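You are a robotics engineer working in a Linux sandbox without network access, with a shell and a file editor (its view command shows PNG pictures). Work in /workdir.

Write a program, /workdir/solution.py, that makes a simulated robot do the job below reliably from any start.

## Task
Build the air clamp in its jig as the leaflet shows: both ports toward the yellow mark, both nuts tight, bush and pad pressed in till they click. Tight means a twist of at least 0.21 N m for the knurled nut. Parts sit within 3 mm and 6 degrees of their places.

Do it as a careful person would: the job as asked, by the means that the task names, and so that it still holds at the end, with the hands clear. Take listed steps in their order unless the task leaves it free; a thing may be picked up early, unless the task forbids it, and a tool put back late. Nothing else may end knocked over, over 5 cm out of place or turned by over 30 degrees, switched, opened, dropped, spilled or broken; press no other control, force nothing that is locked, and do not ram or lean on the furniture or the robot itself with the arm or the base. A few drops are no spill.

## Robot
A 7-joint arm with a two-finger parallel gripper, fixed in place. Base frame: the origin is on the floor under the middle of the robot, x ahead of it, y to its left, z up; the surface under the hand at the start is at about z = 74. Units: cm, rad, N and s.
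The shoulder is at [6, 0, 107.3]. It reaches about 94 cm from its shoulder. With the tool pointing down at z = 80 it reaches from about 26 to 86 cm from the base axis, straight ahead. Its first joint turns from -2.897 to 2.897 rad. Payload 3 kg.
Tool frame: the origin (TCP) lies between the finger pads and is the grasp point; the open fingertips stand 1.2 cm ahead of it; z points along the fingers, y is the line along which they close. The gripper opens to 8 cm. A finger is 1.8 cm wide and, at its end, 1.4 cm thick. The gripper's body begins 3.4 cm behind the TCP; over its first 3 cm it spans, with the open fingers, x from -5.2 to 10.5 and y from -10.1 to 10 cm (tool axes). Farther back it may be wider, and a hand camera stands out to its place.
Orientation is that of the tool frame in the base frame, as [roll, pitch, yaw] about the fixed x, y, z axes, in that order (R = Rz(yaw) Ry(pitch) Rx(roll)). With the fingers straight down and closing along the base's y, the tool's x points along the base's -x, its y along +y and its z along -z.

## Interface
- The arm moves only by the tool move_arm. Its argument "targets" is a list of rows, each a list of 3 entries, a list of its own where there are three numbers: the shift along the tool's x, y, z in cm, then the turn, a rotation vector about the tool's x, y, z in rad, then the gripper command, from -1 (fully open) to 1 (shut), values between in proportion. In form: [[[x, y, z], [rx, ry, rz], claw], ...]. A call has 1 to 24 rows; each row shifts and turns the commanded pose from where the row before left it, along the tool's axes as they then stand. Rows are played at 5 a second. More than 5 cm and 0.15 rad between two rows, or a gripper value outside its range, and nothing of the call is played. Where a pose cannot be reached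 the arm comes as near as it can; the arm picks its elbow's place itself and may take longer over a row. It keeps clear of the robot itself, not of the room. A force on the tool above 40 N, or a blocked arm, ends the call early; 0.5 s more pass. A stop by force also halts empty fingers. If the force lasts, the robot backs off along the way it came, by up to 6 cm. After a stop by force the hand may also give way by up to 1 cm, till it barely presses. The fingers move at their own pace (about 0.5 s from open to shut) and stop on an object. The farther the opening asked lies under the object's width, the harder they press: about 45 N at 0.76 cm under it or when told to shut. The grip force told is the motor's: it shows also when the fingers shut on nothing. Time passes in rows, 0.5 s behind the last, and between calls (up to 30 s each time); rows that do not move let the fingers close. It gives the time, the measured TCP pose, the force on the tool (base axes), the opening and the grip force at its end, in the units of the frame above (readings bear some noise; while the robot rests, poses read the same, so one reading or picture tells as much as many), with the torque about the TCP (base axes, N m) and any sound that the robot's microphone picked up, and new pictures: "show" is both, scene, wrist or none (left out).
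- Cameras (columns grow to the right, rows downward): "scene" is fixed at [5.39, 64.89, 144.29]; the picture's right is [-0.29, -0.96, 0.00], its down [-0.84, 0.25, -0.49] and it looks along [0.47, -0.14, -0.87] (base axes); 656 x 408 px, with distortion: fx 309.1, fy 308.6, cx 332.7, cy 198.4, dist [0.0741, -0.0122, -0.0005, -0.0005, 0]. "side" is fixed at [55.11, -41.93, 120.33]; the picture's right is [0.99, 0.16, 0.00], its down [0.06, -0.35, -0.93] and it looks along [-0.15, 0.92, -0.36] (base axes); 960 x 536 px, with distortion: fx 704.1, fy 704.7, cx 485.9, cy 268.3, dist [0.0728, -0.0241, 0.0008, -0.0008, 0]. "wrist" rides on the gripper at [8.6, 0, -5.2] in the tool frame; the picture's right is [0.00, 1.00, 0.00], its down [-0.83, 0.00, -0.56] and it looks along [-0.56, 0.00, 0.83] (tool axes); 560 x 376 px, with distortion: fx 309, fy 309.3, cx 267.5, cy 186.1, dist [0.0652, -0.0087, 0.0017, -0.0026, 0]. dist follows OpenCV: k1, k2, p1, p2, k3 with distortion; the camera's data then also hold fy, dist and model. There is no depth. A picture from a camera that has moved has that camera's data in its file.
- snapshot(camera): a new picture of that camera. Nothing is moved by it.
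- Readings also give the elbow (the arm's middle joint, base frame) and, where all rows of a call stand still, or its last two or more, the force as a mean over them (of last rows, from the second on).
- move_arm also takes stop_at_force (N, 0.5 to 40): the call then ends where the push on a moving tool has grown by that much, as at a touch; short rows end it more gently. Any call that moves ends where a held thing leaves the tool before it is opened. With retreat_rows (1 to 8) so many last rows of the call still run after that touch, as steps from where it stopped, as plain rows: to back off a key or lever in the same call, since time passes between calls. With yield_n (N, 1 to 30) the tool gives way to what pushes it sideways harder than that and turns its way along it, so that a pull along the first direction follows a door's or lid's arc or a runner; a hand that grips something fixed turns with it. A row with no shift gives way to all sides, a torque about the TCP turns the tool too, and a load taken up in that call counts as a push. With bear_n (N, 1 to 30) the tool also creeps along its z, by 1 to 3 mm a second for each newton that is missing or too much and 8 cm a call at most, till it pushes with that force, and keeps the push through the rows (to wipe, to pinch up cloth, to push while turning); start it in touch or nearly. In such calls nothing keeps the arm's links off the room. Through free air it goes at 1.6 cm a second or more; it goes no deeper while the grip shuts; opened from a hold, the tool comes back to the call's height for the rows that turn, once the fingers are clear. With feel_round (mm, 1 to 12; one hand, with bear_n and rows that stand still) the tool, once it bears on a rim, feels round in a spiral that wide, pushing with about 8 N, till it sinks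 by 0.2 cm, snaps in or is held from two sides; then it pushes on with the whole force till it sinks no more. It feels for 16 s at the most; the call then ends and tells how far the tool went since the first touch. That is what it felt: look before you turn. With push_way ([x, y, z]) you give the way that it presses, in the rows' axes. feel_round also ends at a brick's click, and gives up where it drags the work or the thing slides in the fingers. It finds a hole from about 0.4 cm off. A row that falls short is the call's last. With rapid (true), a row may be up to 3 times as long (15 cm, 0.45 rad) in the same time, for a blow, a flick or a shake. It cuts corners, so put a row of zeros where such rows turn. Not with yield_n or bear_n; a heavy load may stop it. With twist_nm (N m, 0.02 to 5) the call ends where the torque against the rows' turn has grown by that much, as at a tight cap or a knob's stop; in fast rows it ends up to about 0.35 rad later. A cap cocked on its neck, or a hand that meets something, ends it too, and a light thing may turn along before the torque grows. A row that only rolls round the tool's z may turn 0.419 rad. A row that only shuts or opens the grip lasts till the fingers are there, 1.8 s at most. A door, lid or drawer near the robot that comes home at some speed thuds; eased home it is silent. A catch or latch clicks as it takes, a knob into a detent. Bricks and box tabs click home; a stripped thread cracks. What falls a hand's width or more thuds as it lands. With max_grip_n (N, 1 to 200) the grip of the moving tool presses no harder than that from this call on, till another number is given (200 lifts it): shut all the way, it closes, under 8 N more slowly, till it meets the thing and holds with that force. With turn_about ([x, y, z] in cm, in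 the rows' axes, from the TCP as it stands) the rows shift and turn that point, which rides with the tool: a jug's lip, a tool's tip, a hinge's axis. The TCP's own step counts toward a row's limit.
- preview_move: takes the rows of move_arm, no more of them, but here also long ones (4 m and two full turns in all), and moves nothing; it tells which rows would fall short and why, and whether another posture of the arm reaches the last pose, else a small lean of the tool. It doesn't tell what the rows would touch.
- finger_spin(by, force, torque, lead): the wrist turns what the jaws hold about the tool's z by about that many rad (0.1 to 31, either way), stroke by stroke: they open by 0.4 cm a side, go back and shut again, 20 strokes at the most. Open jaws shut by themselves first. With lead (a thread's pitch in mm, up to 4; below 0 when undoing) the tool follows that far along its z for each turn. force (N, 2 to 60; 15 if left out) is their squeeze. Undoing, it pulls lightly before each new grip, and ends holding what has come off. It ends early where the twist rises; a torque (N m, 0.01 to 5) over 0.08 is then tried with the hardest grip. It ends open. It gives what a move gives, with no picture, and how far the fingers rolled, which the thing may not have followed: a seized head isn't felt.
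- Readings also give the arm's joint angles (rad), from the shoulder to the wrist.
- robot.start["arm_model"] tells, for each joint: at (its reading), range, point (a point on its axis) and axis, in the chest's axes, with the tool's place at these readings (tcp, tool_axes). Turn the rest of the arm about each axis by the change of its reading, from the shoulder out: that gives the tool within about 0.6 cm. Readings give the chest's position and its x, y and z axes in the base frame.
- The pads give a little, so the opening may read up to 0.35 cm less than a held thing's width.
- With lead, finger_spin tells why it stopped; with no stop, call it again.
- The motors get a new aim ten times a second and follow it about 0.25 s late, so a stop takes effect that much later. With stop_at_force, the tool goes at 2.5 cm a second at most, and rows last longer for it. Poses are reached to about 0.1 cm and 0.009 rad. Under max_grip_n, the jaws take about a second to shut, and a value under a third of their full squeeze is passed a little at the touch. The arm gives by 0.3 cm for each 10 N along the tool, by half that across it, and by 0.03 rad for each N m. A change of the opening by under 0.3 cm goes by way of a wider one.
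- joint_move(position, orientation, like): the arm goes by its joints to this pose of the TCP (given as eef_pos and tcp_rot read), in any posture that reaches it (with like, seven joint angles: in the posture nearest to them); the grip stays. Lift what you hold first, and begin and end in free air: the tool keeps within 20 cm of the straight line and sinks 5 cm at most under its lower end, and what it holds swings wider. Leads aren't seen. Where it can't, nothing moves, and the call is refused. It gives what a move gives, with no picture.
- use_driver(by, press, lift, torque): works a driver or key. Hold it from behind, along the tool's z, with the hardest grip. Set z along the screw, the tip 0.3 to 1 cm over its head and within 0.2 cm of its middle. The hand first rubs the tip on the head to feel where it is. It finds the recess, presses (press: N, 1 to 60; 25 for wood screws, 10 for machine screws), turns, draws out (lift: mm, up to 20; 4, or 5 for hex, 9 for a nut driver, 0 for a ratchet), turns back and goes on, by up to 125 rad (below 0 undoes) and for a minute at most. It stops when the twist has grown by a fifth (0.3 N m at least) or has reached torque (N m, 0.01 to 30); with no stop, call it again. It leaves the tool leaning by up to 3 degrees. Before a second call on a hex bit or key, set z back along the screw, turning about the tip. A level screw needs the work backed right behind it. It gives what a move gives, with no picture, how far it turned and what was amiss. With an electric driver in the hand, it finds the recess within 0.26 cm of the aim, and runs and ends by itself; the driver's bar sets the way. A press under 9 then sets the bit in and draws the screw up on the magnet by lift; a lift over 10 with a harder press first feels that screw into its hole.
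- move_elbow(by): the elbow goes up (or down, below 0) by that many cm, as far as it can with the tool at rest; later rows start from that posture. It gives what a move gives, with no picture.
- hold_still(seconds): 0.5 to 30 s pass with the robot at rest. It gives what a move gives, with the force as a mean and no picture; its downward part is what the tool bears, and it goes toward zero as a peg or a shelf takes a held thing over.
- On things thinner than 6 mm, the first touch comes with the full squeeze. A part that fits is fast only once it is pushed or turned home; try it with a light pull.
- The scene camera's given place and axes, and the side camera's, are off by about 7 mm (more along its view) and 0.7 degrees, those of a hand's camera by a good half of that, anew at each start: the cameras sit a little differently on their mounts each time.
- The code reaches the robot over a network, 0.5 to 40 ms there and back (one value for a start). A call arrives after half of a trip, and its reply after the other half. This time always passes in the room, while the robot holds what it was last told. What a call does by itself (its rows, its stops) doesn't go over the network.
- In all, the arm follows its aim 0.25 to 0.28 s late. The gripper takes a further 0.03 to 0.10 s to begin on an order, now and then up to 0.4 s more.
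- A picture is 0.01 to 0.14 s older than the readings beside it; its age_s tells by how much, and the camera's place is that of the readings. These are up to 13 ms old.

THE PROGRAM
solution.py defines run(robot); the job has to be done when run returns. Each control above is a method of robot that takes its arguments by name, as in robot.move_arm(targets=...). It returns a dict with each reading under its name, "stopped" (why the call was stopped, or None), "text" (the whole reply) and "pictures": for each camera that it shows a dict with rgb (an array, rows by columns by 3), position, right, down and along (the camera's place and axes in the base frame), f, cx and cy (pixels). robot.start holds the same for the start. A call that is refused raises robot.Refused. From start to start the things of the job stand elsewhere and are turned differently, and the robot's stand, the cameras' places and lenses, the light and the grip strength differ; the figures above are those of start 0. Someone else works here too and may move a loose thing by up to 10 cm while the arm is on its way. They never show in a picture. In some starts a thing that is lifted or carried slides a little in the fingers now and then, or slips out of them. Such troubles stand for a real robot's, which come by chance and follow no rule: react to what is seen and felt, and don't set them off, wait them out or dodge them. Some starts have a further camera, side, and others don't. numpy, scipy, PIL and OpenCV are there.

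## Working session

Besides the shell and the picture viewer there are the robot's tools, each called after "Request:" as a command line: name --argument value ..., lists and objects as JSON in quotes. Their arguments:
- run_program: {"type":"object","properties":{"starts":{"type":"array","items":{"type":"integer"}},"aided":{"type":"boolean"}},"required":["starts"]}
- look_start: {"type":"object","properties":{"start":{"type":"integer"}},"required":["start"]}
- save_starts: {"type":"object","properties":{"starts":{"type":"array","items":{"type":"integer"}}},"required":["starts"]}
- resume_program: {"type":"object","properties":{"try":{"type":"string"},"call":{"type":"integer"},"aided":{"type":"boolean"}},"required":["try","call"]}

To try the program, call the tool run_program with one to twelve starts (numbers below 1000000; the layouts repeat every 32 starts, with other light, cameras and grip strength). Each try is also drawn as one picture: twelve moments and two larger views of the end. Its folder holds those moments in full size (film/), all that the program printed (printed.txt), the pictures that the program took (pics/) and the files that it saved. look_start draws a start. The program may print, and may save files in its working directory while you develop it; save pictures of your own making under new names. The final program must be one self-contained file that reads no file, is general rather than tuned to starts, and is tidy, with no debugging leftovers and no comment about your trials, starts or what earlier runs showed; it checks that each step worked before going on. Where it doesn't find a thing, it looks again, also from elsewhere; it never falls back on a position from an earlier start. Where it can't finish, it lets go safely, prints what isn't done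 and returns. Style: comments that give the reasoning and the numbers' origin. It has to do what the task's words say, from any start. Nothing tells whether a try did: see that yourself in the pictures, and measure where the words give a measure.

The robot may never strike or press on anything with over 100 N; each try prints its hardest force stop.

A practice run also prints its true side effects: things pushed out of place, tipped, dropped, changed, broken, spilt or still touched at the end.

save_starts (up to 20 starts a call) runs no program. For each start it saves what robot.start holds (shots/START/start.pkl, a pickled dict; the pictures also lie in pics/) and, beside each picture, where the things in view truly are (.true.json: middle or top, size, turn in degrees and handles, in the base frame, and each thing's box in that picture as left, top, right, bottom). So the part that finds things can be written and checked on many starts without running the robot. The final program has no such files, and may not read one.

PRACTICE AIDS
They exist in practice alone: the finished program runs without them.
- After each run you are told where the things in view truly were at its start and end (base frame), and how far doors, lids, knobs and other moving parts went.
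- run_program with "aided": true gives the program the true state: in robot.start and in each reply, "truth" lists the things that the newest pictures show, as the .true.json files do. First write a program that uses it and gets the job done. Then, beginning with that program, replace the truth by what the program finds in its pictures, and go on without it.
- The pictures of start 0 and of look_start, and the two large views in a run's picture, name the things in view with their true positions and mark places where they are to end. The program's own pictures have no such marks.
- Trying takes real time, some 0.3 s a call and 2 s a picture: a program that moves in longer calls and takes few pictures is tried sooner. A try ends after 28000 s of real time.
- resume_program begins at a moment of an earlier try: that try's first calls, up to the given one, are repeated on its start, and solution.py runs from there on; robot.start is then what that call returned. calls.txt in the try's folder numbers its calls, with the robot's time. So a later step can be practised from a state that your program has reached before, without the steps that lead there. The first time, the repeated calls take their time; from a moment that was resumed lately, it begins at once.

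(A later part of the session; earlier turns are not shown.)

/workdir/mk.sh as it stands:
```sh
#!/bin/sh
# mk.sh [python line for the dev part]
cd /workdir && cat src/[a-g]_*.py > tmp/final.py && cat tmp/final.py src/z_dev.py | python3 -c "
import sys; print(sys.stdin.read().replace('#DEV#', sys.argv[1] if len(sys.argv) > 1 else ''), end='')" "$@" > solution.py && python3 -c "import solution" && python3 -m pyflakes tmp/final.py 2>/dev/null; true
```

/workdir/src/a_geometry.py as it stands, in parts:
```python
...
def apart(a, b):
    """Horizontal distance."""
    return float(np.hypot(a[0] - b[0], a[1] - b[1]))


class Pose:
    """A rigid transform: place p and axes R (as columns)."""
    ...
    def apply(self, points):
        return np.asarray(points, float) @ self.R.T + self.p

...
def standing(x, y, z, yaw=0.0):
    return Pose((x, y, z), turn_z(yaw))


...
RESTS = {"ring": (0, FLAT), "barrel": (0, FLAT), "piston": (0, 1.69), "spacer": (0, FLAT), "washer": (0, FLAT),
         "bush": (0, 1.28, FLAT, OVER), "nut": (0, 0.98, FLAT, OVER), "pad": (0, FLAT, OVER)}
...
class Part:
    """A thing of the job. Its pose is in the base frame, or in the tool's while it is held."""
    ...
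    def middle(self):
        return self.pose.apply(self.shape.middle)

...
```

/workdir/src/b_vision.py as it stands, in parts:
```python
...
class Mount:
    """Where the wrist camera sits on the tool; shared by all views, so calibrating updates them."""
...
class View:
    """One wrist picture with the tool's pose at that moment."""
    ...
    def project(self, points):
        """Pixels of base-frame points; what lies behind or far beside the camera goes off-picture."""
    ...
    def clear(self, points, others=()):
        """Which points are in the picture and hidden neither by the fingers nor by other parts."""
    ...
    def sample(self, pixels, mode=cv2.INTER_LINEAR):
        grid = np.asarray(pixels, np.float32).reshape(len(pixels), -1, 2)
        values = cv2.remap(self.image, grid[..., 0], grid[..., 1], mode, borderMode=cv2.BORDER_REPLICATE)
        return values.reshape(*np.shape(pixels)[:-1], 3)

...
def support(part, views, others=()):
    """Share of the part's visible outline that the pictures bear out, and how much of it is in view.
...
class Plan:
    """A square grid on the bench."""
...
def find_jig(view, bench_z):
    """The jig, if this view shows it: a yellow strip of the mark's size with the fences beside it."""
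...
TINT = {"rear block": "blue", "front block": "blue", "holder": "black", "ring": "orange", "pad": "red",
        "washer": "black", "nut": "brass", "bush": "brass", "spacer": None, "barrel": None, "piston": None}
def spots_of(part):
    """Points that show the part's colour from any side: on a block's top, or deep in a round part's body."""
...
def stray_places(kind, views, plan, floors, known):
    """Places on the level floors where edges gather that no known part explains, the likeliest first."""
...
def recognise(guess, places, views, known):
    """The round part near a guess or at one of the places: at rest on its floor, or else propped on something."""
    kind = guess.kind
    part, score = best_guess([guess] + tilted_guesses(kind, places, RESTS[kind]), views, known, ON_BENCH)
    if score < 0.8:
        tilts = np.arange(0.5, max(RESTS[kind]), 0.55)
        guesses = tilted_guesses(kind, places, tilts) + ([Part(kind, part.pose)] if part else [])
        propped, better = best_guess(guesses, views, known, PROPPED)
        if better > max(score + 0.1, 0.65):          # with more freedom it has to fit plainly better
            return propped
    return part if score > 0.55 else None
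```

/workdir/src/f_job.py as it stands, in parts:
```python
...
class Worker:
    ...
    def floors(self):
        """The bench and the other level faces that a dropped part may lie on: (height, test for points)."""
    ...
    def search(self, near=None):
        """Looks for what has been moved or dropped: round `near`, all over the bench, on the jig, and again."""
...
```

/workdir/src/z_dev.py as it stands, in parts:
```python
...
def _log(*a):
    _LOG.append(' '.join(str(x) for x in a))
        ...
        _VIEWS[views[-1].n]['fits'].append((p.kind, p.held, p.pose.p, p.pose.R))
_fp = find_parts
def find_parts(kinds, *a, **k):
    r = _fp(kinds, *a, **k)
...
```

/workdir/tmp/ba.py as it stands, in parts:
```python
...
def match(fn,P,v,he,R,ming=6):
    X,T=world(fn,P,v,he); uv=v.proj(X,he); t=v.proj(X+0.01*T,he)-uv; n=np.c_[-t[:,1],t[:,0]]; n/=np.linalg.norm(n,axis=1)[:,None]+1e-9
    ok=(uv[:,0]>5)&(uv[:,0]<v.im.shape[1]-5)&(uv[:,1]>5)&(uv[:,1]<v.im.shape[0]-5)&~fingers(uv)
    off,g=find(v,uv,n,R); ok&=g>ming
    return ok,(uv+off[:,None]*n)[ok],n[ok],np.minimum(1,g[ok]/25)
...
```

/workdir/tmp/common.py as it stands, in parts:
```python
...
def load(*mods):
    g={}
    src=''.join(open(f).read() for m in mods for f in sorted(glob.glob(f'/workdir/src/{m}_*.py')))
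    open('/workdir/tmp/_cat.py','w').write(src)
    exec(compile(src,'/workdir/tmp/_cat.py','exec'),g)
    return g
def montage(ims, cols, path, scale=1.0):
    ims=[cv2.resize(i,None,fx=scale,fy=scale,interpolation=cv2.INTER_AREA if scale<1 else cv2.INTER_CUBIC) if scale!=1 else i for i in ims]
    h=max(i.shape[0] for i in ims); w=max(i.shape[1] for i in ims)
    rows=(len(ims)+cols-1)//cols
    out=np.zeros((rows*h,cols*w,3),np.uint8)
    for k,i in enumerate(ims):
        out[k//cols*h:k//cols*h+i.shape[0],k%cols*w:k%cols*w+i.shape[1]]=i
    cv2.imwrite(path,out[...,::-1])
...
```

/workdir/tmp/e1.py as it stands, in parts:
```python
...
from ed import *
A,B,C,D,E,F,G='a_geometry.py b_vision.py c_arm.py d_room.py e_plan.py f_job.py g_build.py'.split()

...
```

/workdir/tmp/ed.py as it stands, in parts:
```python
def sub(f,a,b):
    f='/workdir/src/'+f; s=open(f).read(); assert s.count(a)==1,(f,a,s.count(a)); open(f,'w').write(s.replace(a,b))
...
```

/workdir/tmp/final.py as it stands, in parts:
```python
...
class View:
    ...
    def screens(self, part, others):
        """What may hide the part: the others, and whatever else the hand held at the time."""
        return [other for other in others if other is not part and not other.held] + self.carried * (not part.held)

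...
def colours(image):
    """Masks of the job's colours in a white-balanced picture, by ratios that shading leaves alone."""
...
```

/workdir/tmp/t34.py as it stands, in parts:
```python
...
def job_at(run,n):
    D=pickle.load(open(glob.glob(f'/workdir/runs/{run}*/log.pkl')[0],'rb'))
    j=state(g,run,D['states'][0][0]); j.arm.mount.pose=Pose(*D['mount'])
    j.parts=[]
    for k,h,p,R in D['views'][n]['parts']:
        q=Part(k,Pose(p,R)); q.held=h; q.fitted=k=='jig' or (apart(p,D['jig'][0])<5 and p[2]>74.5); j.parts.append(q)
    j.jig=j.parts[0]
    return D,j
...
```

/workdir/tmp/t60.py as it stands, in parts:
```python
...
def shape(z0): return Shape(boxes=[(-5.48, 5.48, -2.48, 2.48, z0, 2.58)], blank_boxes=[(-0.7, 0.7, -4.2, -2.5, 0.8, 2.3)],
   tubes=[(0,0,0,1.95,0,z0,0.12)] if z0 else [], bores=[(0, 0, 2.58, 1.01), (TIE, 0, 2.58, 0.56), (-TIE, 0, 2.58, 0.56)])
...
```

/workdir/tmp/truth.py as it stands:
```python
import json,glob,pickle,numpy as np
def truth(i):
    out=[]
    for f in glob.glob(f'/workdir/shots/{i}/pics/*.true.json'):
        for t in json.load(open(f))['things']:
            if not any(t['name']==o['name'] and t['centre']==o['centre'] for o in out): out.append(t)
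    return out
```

```bash
cd /workdir/tmp; cat > t73.py <<'E'
"""all recorded examine calls, replayed with the present source"""
from t34 import *
import os
cases=[]
for d in sorted(glob.glob('/workdir/runs/0[23]*')):
    if not os.path.exists(d+'/log.pkl') or not os.path.exists(d+'/log.txt'): continue
    kind=None
    for l in open(d+'/log.txt'):
        if l.startswith('> examine'): kind=l[10:].strip()
        m=re.match(r'< examine (.*) v(\d+)',l)
        if m and kind in RESTS: cases.append((os.path.basename(d),int(m.group(2)),kind,m.group(1)))
for run,n,kind,old in cases[int(sys.argv[1])::2]:
    D,j=job_at(run,n)
    ns=[k for k in (n-2,n-1,n) if len(D['views'][k]['parts'])==len(D['views'][n]['parts']) and np.allclose(D['views'][k]['parts'][-1][2],D['views'][n]['parts'][-1][2])]
    views=[View(D['views'][k]['reading'],j.arm.mount) for k in ns]
    guess=j.parts.pop()
    if guess.kind!=kind: print(run,n,'?'); continue
    plan=Plan(guess.middle,3.0+guess.shape.reach,0.15)
    places=stray_places(kind,views,plan,j.floors(),j.parts)[:2]
    m0=guess.middle.copy()
    part=recognise(guess,places,views,j.parts)
    o=re.search(r"tilt ([\d.]+) az",old)
    print(run,ns,kind,'old',o and o.group(1),'new',part and 'tilt %.2f floor %.2f off %.1f sup %.2f/%.2f'%(part.pose.tilt,part.floor,np.linalg.norm(part.middle-m0),*support(part,views,j.parts)),flush=True)
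E
(python3 t73.py 0 > a.txt 2>&1 & python3 t73.py 1 > b.txt 2>&1; wait); sort a.txt b.txt
```

```text
020_start54 [20, 21, 22] nut old 0.00 new tilt 0.00 floor 74.01 off 0.0 sup 0.77/1.00
020_start54 [29, 30, 31] barrel old 1.57 new tilt 1.57 floor 74.01 off 2.9 sup 0.81/1.00
020_start54 [36, 37, 38] barrel old 0.00 new tilt 0.00 floor 74.01 off 1.4 sup 0.69/1.00
020_start54 [45, 46, 47] piston old 1.69 new tilt 1.69 floor 74.01 off 5.6 sup 0.64/1.00
020_start54 [52, 53, 54] piston old 1.69 new tilt 1.69 floor 74.01 off 0.0 sup 0.67/1.00
020_start54 [59, 60, 61] piston old 0.00 new tilt 0.00 floor 74.01 off 0.1 sup 0.84/1.00
020_start56 [19, 20, 21] barrel old None new tilt 1.57 floor 74.01 off 3.1 sup 0.82/1.00
020_start56 [22, 23, 24] barrel old 1.57 new tilt 1.57 floor 74.01 off 10.9 sup 0.79/1.00
020_start56 [29, 30, 31] barrel old 0.00 new tilt 0.00 floor 74.01 off 0.1 sup 0.84/1.00
020_start56 [38, 39, 40] piston old 1.69 new tilt 1.70 floor 74.01 off 5.5 sup 0.85/1.00
020_start56 [49, 50, 51] piston old 0.00 new tilt 0.00 floor 74.01 off 0.6 sup 0.84/1.00
021_start61 [20, 21, 22] ring old 0.00 new tilt 0.00 floor 73.99 off 0.0 sup 0.96/1.00
024_start41 [17, 18, 19] washer old 0.00 new tilt 0.00 floor 74.01 off 0.0 sup 0.86/1.00
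024_start41 [31, 32, 33] washer old 0.00 new tilt 0.00 floor 74.01 off 0.1 sup 0.86/1.00
024_start49 [35, 36, 37] washer old 0.00 new tilt 0.00 floor 74.01 off 0.0 sup 0.74/1.00
024_start52 [22, 23, 24] washer old None new tilt 0.55 floor 73.94 off 0.7 sup 0.78/0.97
024_start52 [25, 26, 27] washer old 0.00 new tilt 1.57 floor 74.00 off 1.1 sup 0.56/0.87
024_start58 [22, 23, 24] washer old 0.00 new tilt 0.67 floor 74.00 off 0.9 sup 0.88/0.98
026_start65 [32, 33, 34] barrel old 1.57 new tilt 1.57 floor 74.02 off 2.0 sup 0.87/1.00
028_start44 [22, 23, 24] washer old 0.00 new tilt 0.00 floor 73.99 off 0.1 sup 0.86/1.00
028_start44 [38, 39, 40] washer old 0.00 new tilt 0.00 floor 73.99 off 0.1 sup 0.85/1.00
028_start48 [22, 23, 24] washer old 0.00 new tilt 0.00 floor 74.01 off 0.1 sup 0.84/1.00
028_start48 [38, 39, 40] washer old 0.00 new tilt 0.00 floor 74.01 off 0.0 sup 0.82/1.00
028_start58 [22, 23, 24] washer old 0.00 new tilt 0.00 floor 74.00 off 0.0 sup 0.88/1.00
028_start58 [38, 39, 40] washer old 0.00 new tilt 0.00 floor 74.00 off 0.0 sup 0.92/1.00
029_start34 [27, 28, 29] ring old 1.57 new tilt 1.57 floor 74.99 off 1.1 sup 0.90/0.97
029_start44 [31, 32, 33] ring old 0.92 new tilt 0.92 floor 75.01 off 1.3 sup 0.88/0.99
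029_start44 [38, 39, 40] ring old 0.00 new tilt 0.00 floor 74.00 off 0.1 sup 0.93/1.00
029_start65 [27, 28, 29] ring old 0.99 new tilt 0.99 floor 75.01 off 1.3 sup 0.92/1.00
029_start65 [34, 35, 36] ring old 0.00 new tilt 0.00 floor 74.01 off 0.1 sup 0.95/1.00
032_start40 [29, 30, 31] ring old 0.00 new tilt 0.00 floor 74.00 off 0.0 sup 0.95/1.00
032_start44 [35, 36, 37] barrel old 0.00 new tilt 0.00 floor 74.01 off 0.0 sup 0.69/1.00
032_start44 [50, 51, 52] barrel old 0.00 new tilt 0.00 floor 74.01 off 0.0 sup 0.67/1.00
032_start49 [28, 29, 30] ring old 0.00 new tilt 0.00 floor 75.01 off 1.0 sup 0.97/0.81
032_start49 [35, 36, 37] ring old 0.00 new tilt 0.00 floor 74.01 off 0.1 sup 0.94/1.00
032_start65 [27, 28, 29] ring old 0.00 new tilt 0.00 floor 74.02 off 0.0 sup 0.91/1.00
033_start34 [25, 26, 27] ring old 0.00 new tilt 0.00 floor 73.97 off 0.1 sup 0.90/1.00
033_start34 [34, 35, 36] ring old 0.25 new tilt 0.25 floor 76.98 off 2.5 sup 0.94/0.99
033_start34 [40, 41, 42] ring old 0.00 new tilt 0.00 floor 73.97 off 0.0 sup 0.92/1.00
033_start34 [49, 50, 51] ring old 0.00 new tilt 0.00 floor 74.97 off 1.1 sup 0.92/0.83
033_start34 [56, 57, 58] ring old 0.00 new tilt 0.00 floor 73.97 off 0.2 sup 0.92/1.00
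033_start44 [29, 30, 31] ring old 0.88 new tilt 0.88 floor 75.01 off 1.1 sup 0.81/0.97
033_start44 [35, 36, 37] ring old 0.00 new tilt 0.00 floor 73.99 off 0.0 sup 0.92/1.00
033_start44 [44, 45, 46] ring old 0.24 new tilt 0.24 floor 76.99 off 2.5 sup 0.94/0.96
033_start49 [25, 26, 27] ring old 0.00 new tilt 0.00 floor 73.98 off 0.0 sup 0.80/1.00
033_start49 [34, 35, 36] ring old 0.27 new tilt 0.27 floor 76.97 off 0.4 sup 0.89/0.98
033_start49 [40, 41, 42] ring old 0.00 new tilt 0.00 floor 76.96 off 2.2 sup 0.94/0.76
034_start80 [30, 31, 32] ring old 0.24 new tilt 0.24 floor 77.05 off 2.3 sup 0.91/0.96
034_start80 [39, 40, 41] ring old 0.23 new tilt 0.23 floor 77.09 off 0.4 sup 0.87/0.97
034_start80 [45, 46, 47] ring old 0.21 new tilt 0.21 floor 77.14 off 0.5 sup 0.89/0.96
034_start80 [51, 52, 53] ring old 0.23 new tilt 0.23 floor 77.09 off 0.4 sup 0.85/0.96
034_start80 [57, 58, 59] ring old 0.20 new tilt 0.20 floor 76.98 off 2.5 sup 0.89/0.89
035_start75 [25, 26, 27] ring old 0.27 new tilt 0.27 floor 76.98 off 0.4 sup 0.94/0.97
035_start75 [31, 32, 33] ring old 0.21 new tilt 0.21 floor 77.00 off 0.5 sup 0.95/0.89
035_start75 [37, 38, 39] ring old 0.00 new tilt 0.00 floor 74.02 off 0.0 sup 0.93/1.00
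035_start80 [26, 27, 28] ring old 0.24 new tilt 0.24 floor 77.08 off 0.5 sup 0.86/0.98
035_start80 [32, 33, 34] ring old 0.24 new tilt 0.24 floor 77.02 off 0.4 sup 0.85/0.97
035_start80 [38, 39, 40] ring old 0.21 new tilt 0.21 floor 76.99 off 2.5 sup 0.90/0.89
035_start80 [44, 45, 46] ring old 0.74 new tilt 0.74 floor 74.98 off 0.9 sup 0.89/0.91
035_start80 [50, 51, 52] ring old 0.00 new tilt 0.00 floor 74.99 off 1.1 sup 0.89/0.78
035_start80 [57, 58, 59] ring old 0.00 new tilt 0.00 floor 73.99 off 0.1 sup 0.95/1.00
035_start82 [27, 28, 29] ring old 0.24 new tilt 0.24 floor 77.05 off 0.4 sup 0.96/0.97
035_start82 [33, 34, 35] ring old 0.22 new tilt 0.22 floor 77.02 off 0.4 sup 0.91/0.96
035_start82 [39, 40, 41] ring old 0.22 new tilt 0.22 floor 77.01 off 2.4 sup 0.95/0.91
035_start82 [45, 46, 47] ring old 0.00 new tilt 0.00 floor 74.01 off 0.0 sup 0.88/1.00
```

```bash
cd /workdir/tmp; cat ed.py; cat > e58.py <<'E'
from ed import *
sub('b_vision.py','''    return part if score > 0.55 else None''','''    needed = 0.66 if TINT[kind] == "black" else 0.55             # a shadow is black too, and has an outline
    return part if score > needed else None''')
E
python3 e58.py
cat > t74.py <<'E'
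"""find_jig on the first views; colour ratios of the mark and of brass"""
from common import *
import os
g=load('a','b','c'); globals().update(g)
seen=set()
for d in sorted(glob.glob('/workdir/runs/0[123]*'))[int(sys.argv[1])::2]:
    if not os.path.exists(d+'/log.pkl'): continue
    s=d.split('start')[1]
    if s in seen: continue
    D=pickle.load(open(d+'/log.pkl','rb'))
    if not isinstance(D,dict) or not D.get('jig'): continue
    seen.add(s)
    r=D['views'][0]['reading']; m=Mount(r); v=View(r,m)
    jig=find_jig(v,74.0)
    m2=Mount(r); m2.pose=Pose(*D['mount']); J=standing(*D['jig'][0],D['jig'][1])
    Y=[];B=[]
    parts=[Part(k,Pose(p,R)) for k,h,p,R in D['views'][-1 if len(D['views'])<14 else 13]['parts'] if not h]
    for n in range(min(13,len(D['views']))):
        w=View(D['views'][n]['reading'],m2)
        pts=J.apply([(x,y,1.0) for x in (-2.7,2.7) for y in (-5.4,-5,-4.5)]); ok=w.clear(pts,[p for p in parts if p.kind!='jig'])
        if ok.any(): c=w.sample(w.project(pts[ok]))+0.02; Y+=list(c[:,1]/c[:,2])
        for p in parts:
            if p.kind in ('nut','bush'):
                pts=spots_of(p); ok=w.clear(pts,[q for q in parts if q is not p])
                if ok.any(): c=w.sample(w.project(pts[ok]))+0.02; B+=list(c[:,1]/c[:,2])
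    print(os.path.basename(d),jig and 'err %.2f'%apart(jig.pose.p,D['jig'][0]),'mark',np.percentile(Y,(5,50,95)),'brass',np.percentile(B,(5,50,95)) if B else '',flush=True)
E
(python3 t74.py 0 > a.txt 2>&1 & python3 t74.py 1 > b.txt 2>&1; wait); sort a.txt b.txt
```

```text
def sub(f,a,b):
    f='/workdir/src/'+f; s=open(f).read(); assert s.count(a)==1,(f,a,s.count(a)); open(f,'w').write(s.replace(a,b))
def between(f,a,b,new):
    f='/workdir/src/'+f; s=open(f).read(); assert s.count(a)==1,(f,a,s.count(a)); i=s.index(a); j=s.index(b,i) if b else len(s); open(f,'w').write(s[:i]+new+s[j:])
010_start32 err 0.61 mark [1.98 2.42 2.84] brass [1.19 1.39 1.47]
010_start35 None mark [2.01 2.36 2.74] brass 
014_start44 err 0.22 mark [1.98 2.3  2.7 ] brass [1.17 1.38 1.47]
014_start46 err 0.29 mark [1.97 2.42 2.9 ] brass [1.25 1.4  1.55]
016_start48 err 0.24 mark [2.04 2.42 2.87] brass 
017_start49 err 0.73 mark [1.89 2.18 2.74] brass [0.98 1.33 1.47]
017_start50 None mark [2.03 2.33 2.56] brass 
018_start53 err 0.47 mark [2.06 2.27 2.54] brass [1.23 1.39 1.49]
020_start54 err 0.26 mark [1.99 2.43 2.86] brass [0.99 1.42 1.51]
020_start56 err 0.33 mark [1.98 2.26 2.72] brass [1.3  1.39 1.51]
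021_start57 err 0.41 mark [2.05 2.36 2.62] brass 
021_start58 err 0.43 mark [1.96 2.26 2.74] brass 
021_start59 err 0.52 mark [2.   2.34 2.75] brass 
021_start60 None mark [1.95 2.22 2.6 ] brass 
021_start61 err 0.23 mark [1.91 2.23 2.72] brass [1.3  1.4  1.48]
021_start62 None mark [1.94 2.23 2.68] brass 
021_start63 None mark [2.04 2.27 2.52] brass 
023_start48 err 0.26 mark [2.04 2.42 2.88] brass [1.08 1.39 1.5 ]
023_start49 err 0.74 mark [1.9  2.24 2.73] brass [0.99 1.33 1.46]
023_start52 err 0.14 mark [1.94 2.35 2.7 ] brass [1.05 1.37 1.46]
023_start58 err 0.42 mark [1.95 2.29 2.74] brass [1.06 1.42 1.5 ]
024_start41 err 0.10 mark [1.92 2.35 2.77] brass [1.22 1.39 1.48]
025_start35 None mark [2.02 2.34 2.78] brass 
025_start41 err 0.10 mark [1.92 2.34 2.76] brass [1.22 1.4  1.48]
026_start65 err 0.52 mark [2.02 2.37 2.63] brass [1.29 1.41 1.47]
027_start65 err 0.52 mark [2.01 2.35 2.61] brass [1.3  1.42 1.47]
029_start34 err 0.53 mark [2.04 2.35 2.64] brass [1.16 1.4  1.48]
030_start34 err 0.54 mark [2.02 2.35 2.65] brass [1.15 1.4  1.48]
030_start36 err 0.42 mark [1.97 2.37 2.74] brass [1.28 1.39 1.45]
030_start40 err 0.67 mark [1.86 2.14 2.59] brass [1.02 1.39 1.49]
030_start45 err 0.26 mark [1.86 2.18 2.72] brass [1.29 1.43 1.51]
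030_start60 None mark [1.94 2.2  2.58] brass 
032_start40 err 0.67 mark [1.83 2.15 2.61] brass [1.01 1.38 1.5 ]
032_start44 err 0.21 mark [1.96 2.3  2.7 ] brass [1.15 1.39 1.47]
034_start80 err 0.95 mark [1.95 2.32 2.68] brass [1.09 1.39 1.47]
035_start75 err 0.73 mark [1.85 2.11 2.66] brass [0.98 1.31 1.46]
035_start82 None mark [2.07 2.32 2.52] brass 
```

```bash
cd /workdir/tmp; cat > t75.py <<'E'
from common import *
g=load('a','b','c'); globals().update(g)
ims=[]
for run in ('025_start35','017_start50','021_start60','021_start62','021_start63','035_start82'):
    D=pickle.load(open(f'/workdir/runs/{run}/log.pkl','rb'))
    out=[]
    for n in range(3):
        r=D['views'][n]['reading']; v=View(r,Mount(r)); jig=find_jig(v,74.0)
        out.append(jig and round(apart(jig.pose.p,D['jig'][0]),2))
        if n==0: ims.append(r['pictures']['wrist']['rgb'])
    print(run,out)
montage(ims,3,'o.png')
E
python3 t75.py; for r in 025_start35 021_start63 035_start82; do grep -n -m1 "^> overview" ../runs/$r/log.txt; done; grep -n -m1 "^> overview" ../runs/035_start75/log.txt
```

```text
025_start35 [None, None, 0.24]
017_start50 [None, None, 0.29]
021_start60 [None, 0.53, 0.37]
021_start62 [None, 0.48, 0.58]
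021_start63 [None, None, 0.43]
035_start82 [None, None, 0.66]
5:> overview 
5:> overview 
5:> overview 
3:> overview 
```

View /workdir/tmp/o.png

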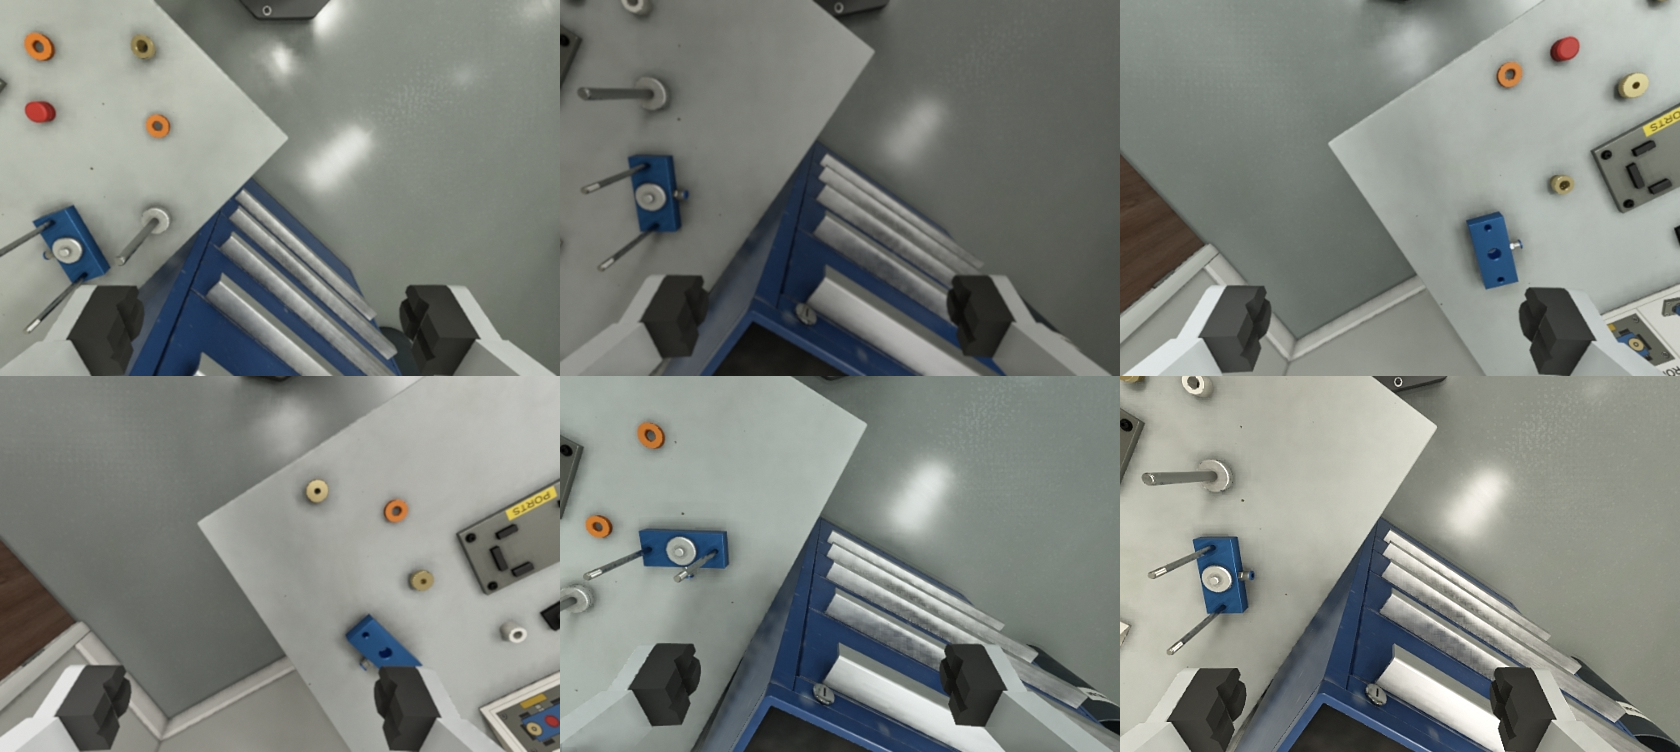

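```bash
cd /workdir; python3 - <<'E'
s=open('src/z_dev.py').read()
if '_tinted' not in s:
    s=s.replace("_fp = find_parts\n","""_tinted = tinted
def tinted(part, views, others=()):
    r = _tinted(part, views, others)
    if part.fitted:
        spots = spots_of(part)
        found = [v.sample(v.project(spots[sh])) for v in views if (sh := v.clear(spots, v.screens(part, others))).any()]
        _log('      tint', part.kind, len(views), r, found and (len(np.vstack(found)), round(float(colours(np.vstack(found))[TINT[part.kind]].mean()), 2)))
    return r
_fp = find_parts
""")
    open('src/z_dev.py','w').write(s)
E
./mk.sh; awk 'length>118' tmp/final.py
```

```text
    likely = [part for part in guesses if merit(part) > 0 and tinted(part, views, known) and not embedded(part, known)]
```

Request:
run_program --starts '[116,117,118,119,120,121,122,123]'

```text
start 116: the program ran to its end; ended at 1037 s after 512 calls; force stops 0; side effects: none; picture: runs/039_start116/film.png
truly, at the start (base frame, cm): rear end block middle [44.0, 59.7, 80.6], turned -36.0 degrees; buffer ring middle [52.4, 27.7, 74.4], turned -162.0 degrees; cylinder barrel middle [23.7, 63.1, 78.0], turned 12.0 degrees; piston rod middle [26.7, 51.0, 80.3], turned 35.0 degrees; stroke spacer middle [65.4, 34.0, 75.0], turned 123.0 degrees; buffer ring middle [52.4, 20.3, 74.4], turned -139.0 degrees; front end block middle [76.9, 29.2, 75.3], turned -55.0 degrees; flat washer middle [61.9, 47.1, 76.0], turned -49.0 degrees; flat washer middle [64.8, 43.8, 76.0], turned -49.0 degrees; rod bush middle [35.8, 49.0, 75.1], turned -141.0 degrees; pressure pad middle [67.6, 17.0, 75.0], turned 93.0 degrees; knurled nut middle [39.1, 33.1, 74.9], turned -158.0 degrees; knurled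 nut middle [60.5, 36.9, 74.9], turned 114.0 degrees
truly, at the end (base frame, cm): rear end block middle [49.3, 41.4, 81.6], turned -45.0 degrees; buffer ring middle [49.9, 42.0, 82.4], turned -147.0 degrees; cylinder barrel middle [49.8, 42.1, 81.0], turned -23.0 degrees; piston rod middle [49.8, 42.0, 84.7], turned 12.0 degrees; stroke spacer middle [49.9, 42.0, 81.0], turned 111.0 degrees; buffer ring middle [49.9, 42.0, 78.0], turned 57.0 degrees; front end block middle [49.2, 41.4, 85.7], turned -45.0 degrees; flat washer middle [52.9, 38.9, 87.2], turned -21.0 degrees; flat washer middle [46.7, 45.2, 87.2], turned -95.0 degrees; rod bush middle [49.8, 42.0, 86.8], turned -158.0 degrees; pressure pad middle [49.8, 42.0, 91.0], turned 118.0 degrees; knurled nut middle [46.7, 45.1, 88.3], turned -95.0 degrees; knurled nut middle [53.0, 38.9, 88.3], turned 172.0 degrees; washer holder middle [63.3, 45.5, 75.2], turned -48.0 degrees; leaflet middle [65.8, 68.3, 87.3], turned -37.0 degrees
truly, parts that move: top tool cabinet drawer slides from 0 (shut) to 375 (open) mm: 0 at the start, 0 to 0 on the way, 0 at the end
barrel: stopped on the way: stopped in row 7: the held thing left the tool; the commanded pose is now the measured one.

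start 117: the program ran to its end; ended at 1120 s after 554 calls; force stops 0; side effects: none; picture: runs/039_start117/film.png
truly, at the start (base frame, cm): rear end block middle [42.0, 48.2, 80.6], turned -22.0 degrees; buffer ring middle [29.0, 55.1, 74.4], turned 165.0 degrees; cylinder barrel middle [62.5, 26.2, 78.0], turned 48.0 degrees; piston rod middle [53.8, 56.5, 80.3], turned 74.0 degrees; stroke spacer middle [54.1, 21.0, 75.0], turned 167.0 degrees; buffer ring middle [34.5, 41.9, 74.4], turned -55.0 degrees; front end block middle [82.5, 25.4, 75.3], turned 163.0 degrees; flat washer middle [77.0, 45.8, 76.0], turned -41.0 degrees; flat washer middle [80.4, 42.9, 76.0], turned -41.0 degrees; rod bush middle [55.3, 35.7, 75.1], turned -114.0 degrees; pressure pad middle [72.9, 41.9, 75.0], turned 14.0 degrees; knurled nut middle [58.7, 31.1, 74.9], turned -133.0 degrees; knurled nut middle [71.2, 20.5, 74.9], turned 65.0 degrees
truly, at the end (base frame, cm): rear end block middle [63.4, 41.5, 81.6], turned -45.0 degrees; buffer ring middle [64.0, 42.0, 82.4], turned 119.0 degrees; cylinder barrel middle [64.0, 42.0, 81.0], turned 68.0 degrees; piston rod middle [64.0, 42.0, 84.7], turned 55.0 degrees; stroke spacer middle [64.0, 42.0, 81.0], turned -178.0 degrees; buffer ring middle [64.0, 42.1, 78.0], turned 79.0 degrees; front end block middle [63.4, 41.4, 85.7], turned -45.0 degrees; flat washer middle [67.1, 38.9, 87.2], turned -45.0 degrees; flat washer middle [60.9, 45.1, 87.2], turned -165.0 degrees; rod bush middle [64.0, 42.0, 86.8], turned -89.0 degrees; pressure pad middle [64.0, 42.0, 91.0], turned 49.0 degrees; knurled nut middle [67.1, 39.0, 88.3], turned -16.0 degrees; knurled nut middle [60.8, 45.2, 88.3], turned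 133.0 degrees; washer holder middle [78.7, 44.3, 75.2], turned -41.0 degrees; leaflet middle [88.9, 60.6, 87.3], turned -43.0 degrees

start 118: the program ran to its end; ended at 1173 s after 563 calls; force stops 0; side effects: none; picture: runs/039_start118/film.png
truly, at the start (base frame, cm): rear end block middle [12.0, 48.9, 80.6], turned -146.0 degrees; buffer ring middle [27.1, 56.4, 74.4], turned 108.0 degrees; cylinder barrel middle [27.8, 66.8, 78.0], turned 78.0 degrees; piston rod middle [35.4, 54.3, 80.3], turned 9.0 degrees; stroke spacer middle [59.3, 39.3, 75.0], turned 50.0 degrees; buffer ring middle [49.2, 21.2, 74.4], turned -101.0 degrees; front end block middle [77.2, 36.5, 75.3], turned 61.0 degrees; flat washer middle [49.6, 52.2, 76.0], turned -57.0 degrees; flat washer middle [52.0, 48.5, 76.0], turned -57.0 degrees; rod bush middle [26.1, 47.1, 75.1], turned 92.0 degrees; pressure pad middle [27.9, 38.0, 75.0], turned -68.0 degrees; knurled nut middle [54.7, 35.7, 74.9], turned -72.0 degrees; knurled nut middle [29.2, 22.9, 74.9], turned -170.0 degrees; washer holder middle [50.8, 50.4, 75.2], turned -57.0 degrees
truly, at the end (base frame, cm): rear end block middle [42.2, 41.5, 81.6], turned -46.0 degrees; buffer ring middle [42.7, 42.1, 82.4], turned 69.0 degrees; cylinder barrel middle [42.7, 42.1, 81.0], turned 75.0 degrees; piston rod middle [42.7, 42.0, 84.7], turned -77.0 degrees; stroke spacer middle [42.7, 42.1, 81.0], turned 69.0 degrees; buffer ring middle [42.8, 42.1, 78.0], turned 42.0 degrees; front end block middle [42.1, 41.5, 85.7], turned -46.0 degrees; flat washer middle [39.7, 45.2, 87.2], turned -56.0 degrees; flat washer middle [45.8, 38.9, 87.2], turned -153.0 degrees; rod bush middle [42.7, 42.1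, 86.8], turned 67.0 degrees; pressure pad middle [42.7, 42.0, 91.0], turned -133.0 degrees; knurled nut middle [45.9, 38.9, 88.3], turned -10.0 degrees; knurled nut middle [39.7, 45.2, 88.3], turned -96.0 degrees; washer holder middle [50.8, 50.4, 75.2], turned -57.0 degrees; leaflet middle [62.4, 64.4, 87.3], turned -49.0 degrees
first ring: stopped on the way: stopped in row 7: the held thing left the tool; the commanded pose is now the measured one.
piston: the piston touched something above its place.
first nut: the nut slipped out.

start 119: the program ran to its end; ended at 1063 s after 529 calls; force stops 0; side effects: none; picture: runs/039_start119/film.png
truly, at the start (base frame, cm): rear end block middle [36.5, 59.1, 80.6], turned -7.0 degrees; buffer ring middle [64.2, 25.8, 74.4], turned -46.0 degrees; cylinder barrel middle [47.6, 53.6, 78.0], turned -108.0 degrees; piston rod middle [38.4, 45.3, 80.3], turned -84.0 degrees; stroke spacer middle [36.0, 33.1, 75.0], turned 77.0 degrees; buffer ring middle [43.3, 30.1, 74.4], turned -154.0 degrees; front end block middle [69.6, 18.3, 75.3], turned -32.0 degrees; flat washer middle [69.6, 44.2, 76.0], turned -40.0 degrees; flat washer middle [73.0, 41.4, 76.0], turned -40.0 degrees; rod bush middle [52.0, 28.8, 75.1], turned -10.0 degrees; pressure pad middle [54.6, 20.2, 75.0], turned 140.0 degrees; knurled nut middle [72.9, 26.5, 74.9], turned -54.0 degrees; knurled nut middle [66.9, 32.0, 74.9], turned -24.0 degrees
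truly, at the end (base frame, cm): rear end block middle [56.3, 41.5, 81.6], turned -45.0 degrees; buffer ring middle [56.9, 42.1, 82.4], turned -80.0 degrees; cylinder barrel middle [56.9, 42.1, 81.0], turned -114.0 degrees; piston rod middle [56.9, 42.1, 84.7], turned -100.0 degrees; stroke spacer middle [56.9, 42.1, 81.0], turned 63.0 degrees; buffer ring middle [56.9, 42.1, 78.0], turned -121.0 degrees; front end block middle [56.3, 41.5, 85.7], turned -45.0 degrees; flat washer middle [53.8, 45.2, 87.2], turned -113.0 degrees; flat washer middle [60.0, 39.0, 87.2], turned 5.0 degrees; rod bush middle [56.9, 42.1, 86.8], turned -5.0 degrees; pressure pad middle [56.9, 42.1, 91.0], turned 155.0 degrees; knurled nut middle [53.8, 45.2, 88.3], turned 77.0 degrees; knurled nut middle [60.0, 39.0, 88.3], turned 63.0 degrees; washer holder middle [71.3, 42.8, 75.2], turned -40.0 degrees; leaflet middle [68.9, 66.0, 87.3], turned -43.0 degrees
first nut: the nut is not where it was.

start 120: the program ran to its end; ended at 941 s after 476 calls; force stops 0; side effects: none; picture: runs/039_start120/film.png
truly, at the start (base frame, cm): rear end block middle [29.1, 60.7, 80.6], turned 33.0 degrees; buffer ring middle [44.5, 65.0, 74.4], turned -25.0 degrees; cylinder barrel middle [13.3, 50.3, 78.0], turned 80.0 degrees; piston rod middle [28.4, 44.0, 80.3], turned -40.0 degrees; stroke spacer middle [64.9, 51.0, 75.0], turned -154.0 degrees; buffer ring middle [39.8, 35.6, 74.4], turned -28.0 degrees; front end block middle [65.4, 30.7, 75.3], turned 79.0 degrees; flat washer middle [48.2, 57.3, 76.0], turned -53.0 degrees; flat washer middle [50.9, 53.8, 76.0], turned -53.0 degrees; rod bush middle [42.5, 27.2, 75.1], turned -12.0 degrees; pressure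 pad middle [49.0, 31.2, 75.0], turned 113.0 degrees; knurled nut middle [57.4, 56.1, 74.9], turned -66.0 degrees; knurled nut middle [49.8, 23.1, 74.9], turned -102.0 degrees
truly, at the end (base frame, cm): rear end block middle [45.7, 45.0, 81.6], turned -46.0 degrees; buffer ring middle [46.3, 45.6, 78.0], turned -10.0 degrees; cylinder barrel middle [46.3, 45.6, 81.0], turned 40.0 degrees; piston rod middle [46.3, 45.6, 84.7], turned -55.0 degrees; stroke spacer middle [46.3, 45.7, 81.0], turned -140.0 degrees; buffer ring middle [46.3, 45.7, 82.4], turned -20.0 degrees; front end block middle [45.7, 45.0, 85.7], turned -46.0 degrees; flat washer middle [43.2, 48.8, 87.2], turned -46.0 degrees; flat washer middle [49.3, 42.5, 87.2], turned -166.0 degrees; rod bush middle [46.3, 45.6, 86.8], turned -8.0 degrees; pressure pad middle [46.3, 45.6, 91.0], turned 118.0 degrees; knurled nut middle [49.4, 42.5, 88.3], turned 28.0 degrees; knurled nut middle [43.2, 48.7, 88.3], turned -30.0 degrees; washer holder middle [49.5, 55.5, 75.2], turned -52.0 degrees; leaflet middle [67.1, 70.3, 87.3], turned -45.0 degrees

start 121: the program ran to its end; ended at 1163 s after 557 calls; force stops 0; side effects: none; picture: runs/039_start121/film.png
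truly, at the start (base frame, cm): rear end block middle [48.3, 53.3, 80.6], turned 140.0 degrees; buffer ring middle [57.2, 58.0, 74.4], turned 101.0 degrees; cylinder barrel middle [38.9, 33.0, 78.0], turned -24.0 degrees; piston rod middle [39.9, 48.8, 80.3], turned 178.0 degrees; stroke spacer middle [83.0, 11.4, 75.0], turned -114.0 degrees; buffer ring middle [45.5, 23.2, 74.4], turned 170.0 degrees; front end block middle [88.4, 26.6, 75.3], turned 41.0 degrees; flat washer middle [67.7, 45.8, 76.0], turned -35.0 degrees; flat washer middle [71.3, 43.3, 76.0], turned -35.0 degrees; rod bush middle [61.6, 47.9, 75.1], turned -125.0 degrees; pressure pad middle [52.2, 22.7, 75.0], turned -128.0 degrees; knurled nut middle [84.6, 35.9, 74.9], turned -167.0 degrees; knurled nut middle [77.6, 28.7, 74.9], turned -32.0 degrees
truly, at the end (base frame, cm): rear end block middle [63.4, 34.4, 81.6], turned -44.0 degrees; buffer ring middle [64.0, 35.0, 82.4], turned 44.0 degrees; cylinder barrel middle [64.0, 35.0, 81.0], turned -27.0 degrees; piston rod middle [64.0, 35.0, 84.7], turned 154.0 degrees; stroke spacer middle [64.0, 35.0, 81.0], turned -88.0 degrees; buffer ring middle [64.0, 35.0, 78.0], turned 176.0 degrees; front end block middle [63.4, 34.4, 85.7], turned -45.0 degrees; flat washer middle [67.1, 32.0, 87.2], turned 30.0 degrees; flat washer middle [60.9, 38.1, 87.2], turned -135.0 degrees; rod bush middle [64.0, 35.0, 86.8], turned -99.0 degrees; pressure pad middle [64.0, 35.0, 91.0], turned -124.0 degrees; knurled nut middle [60.8, 38.1, 88.3], turned 167.0 degrees; knurled nut middle [67.1, 31.9, 88.3], turned 39.0 degrees; washer holder middle [69.5, 44.5, 75.2], turned -35.0 degrees; leaflet middle [89.6, 53.0, 87.3], turned -42.0 degrees
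second ring: the ring is not where it was.

start 122: the program ran to its end; ended at 1030 s after 489 calls; force stops 0; side effects: none; picture: runs/039_start122/film.png
truly, at the start (base frame, cm): rear end block middle [35.7, 68.3, 80.6], turned -171.0 degrees; buffer ring middle [55.1, 28.7, 74.4], turned 21.0 degrees; cylinder barrel middle [32.5, 37.5, 78.0], turned -172.0 degrees; piston rod middle [19.1, 49.0, 80.3], turned -12.0 degrees; stroke spacer middle [39.1, 54.6, 75.0], turned -82.0 degrees; buffer ring middle [47.4, 20.8, 74.4], turned 69.0 degrees; front end block middle [68.3, 26.2, 75.3], turned 39.0 degrees; flat washer middle [48.3, 55.7, 76.0], turned -40.0 degrees; flat washer middle [51.7, 52.8, 76.0], turned -40.0 degrees; rod bush middle [43.0, 35.5, 75.1], turned 76.0 degrees; pressure pad middle [44.1, 25.1, 75.0], turned 46.0 degrees; knurled nut middle [75.3, 19.9, 74.9], turned 28.0 degrees; knurled nut middle [52.0, 13.7, 74.9], turned 24.0 degrees
truly, at the end (base frame, cm): rear end block middle [49.2, 41.5, 81.6], turned -46.0 degrees; buffer ring middle [49.9, 42.1, 82.4], turned 16.0 degrees; cylinder barrel middle [49.8, 42.1, 81.0], turned 179.0 degrees; piston rod middle [49.9, 42.1, 84.7], turned -38.0 degrees; stroke spacer middle [49.9, 42.1, 81.0], turned -100.0 degrees; buffer ring middle [49.8, 42.1, 78.0], turned -89.0 degrees; front end block middle [49.2, 41.5, 85.7], turned -46.0 degrees; flat washer middle [46.8, 45.3, 87.2], turned -45.0 degrees; flat washer middle [52.9, 39.0, 87.2], turned 27.0 degrees; rod bush middle [49.8, 42.1, 86.8], turned 122.0 degrees; pressure pad middle [49.8, 42.1, 91.0], turned 60.0 degrees; knurled nut middle [46.8, 45.2, 88.3], turned 125.0 degrees; knurled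 nut middle [52.9, 38.9, 88.3], turned 124.0 degrees; washer holder middle [50.0, 54.3, 75.2], turned -40.0 degrees; leaflet middle [74.6, 53.7, 87.3], turned -42.0 degrees

start 123: the program ran to its end; ended at 941 s after 451 calls; force stops 0; side effects: none; picture: runs/039_start123/film.png
truly, at the start (base frame, cm): rear end block middle [43.8, 69.0, 80.6], turned -136.0 degrees; buffer ring middle [53.6, 27.1, 74.4], turned -75.0 degrees; cylinder barrel middle [47.2, 54.5, 78.0], turned 124.0 degrees; piston rod middle [39.6, 39.6, 80.3], turned -50.0 degrees; stroke spacer middle [67.6, 33.4, 75.0], turned -52.0 degrees; buffer ring middle [33.0, 56.8, 74.4], turned -86.0 degrees; front end block middle [79.9, 30.7, 75.3], turned 38.0 degrees; flat washer middle [67.7, 46.5, 76.0], turned -63.0 degrees; flat washer middle [69.7, 42.6, 76.0], turned -63.0 degrees; rod bush middle [64.7, 54.3, 75.1], turned -137.0 degrees; pressure pad middle [33.3, 37.3, 75.0], turned 63.0 degrees; knurled nut middle [46.1, 24.8, 74.9], turned 25.0 degrees; knurled nut middle [66.1, 27.3, 74.9], turned -156.0 degrees
truly, at the end (base frame, cm): rear end block middle [56.3, 41.4, 81.6], turned -45.0 degrees; buffer ring middle [56.9, 42.0, 82.4], turned -70.0 degrees; cylinder barrel middle [56.9, 42.0, 81.0], turned 117.0 degrees; piston rod middle [56.9, 42.0, 84.7], turned -62.0 degrees; stroke spacer middle [57.0, 42.0, 81.0], turned -79.0 degrees; buffer ring middle [57.0, 42.0, 78.0], turned -71.0 degrees; front end block middle [56.3, 41.4, 85.7], turned -45.0 degrees; flat washer middle [60.0, 38.9, 87.2], turned -30.0 degrees; flat washer middle [53.9, 45.1, 87.2], turned -108.0 degrees; rod bush middle [57.0, 42.0, 86.8], turned -61.0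 degrees; pressure pad middle [56.9, 42.0, 91.0], turned 49.0 degrees; knurled nut middle [53.8, 45.1, 88.3], turned 114.0 degrees; knurled nut middle [60.1, 38.9, 88.3], turned -52.0 degrees; washer holder middle [68.7, 44.5, 75.2], turned -63.0 degrees; leaflet middle [75.2, 63.8, 87.3], turned -47.0 degrees
```

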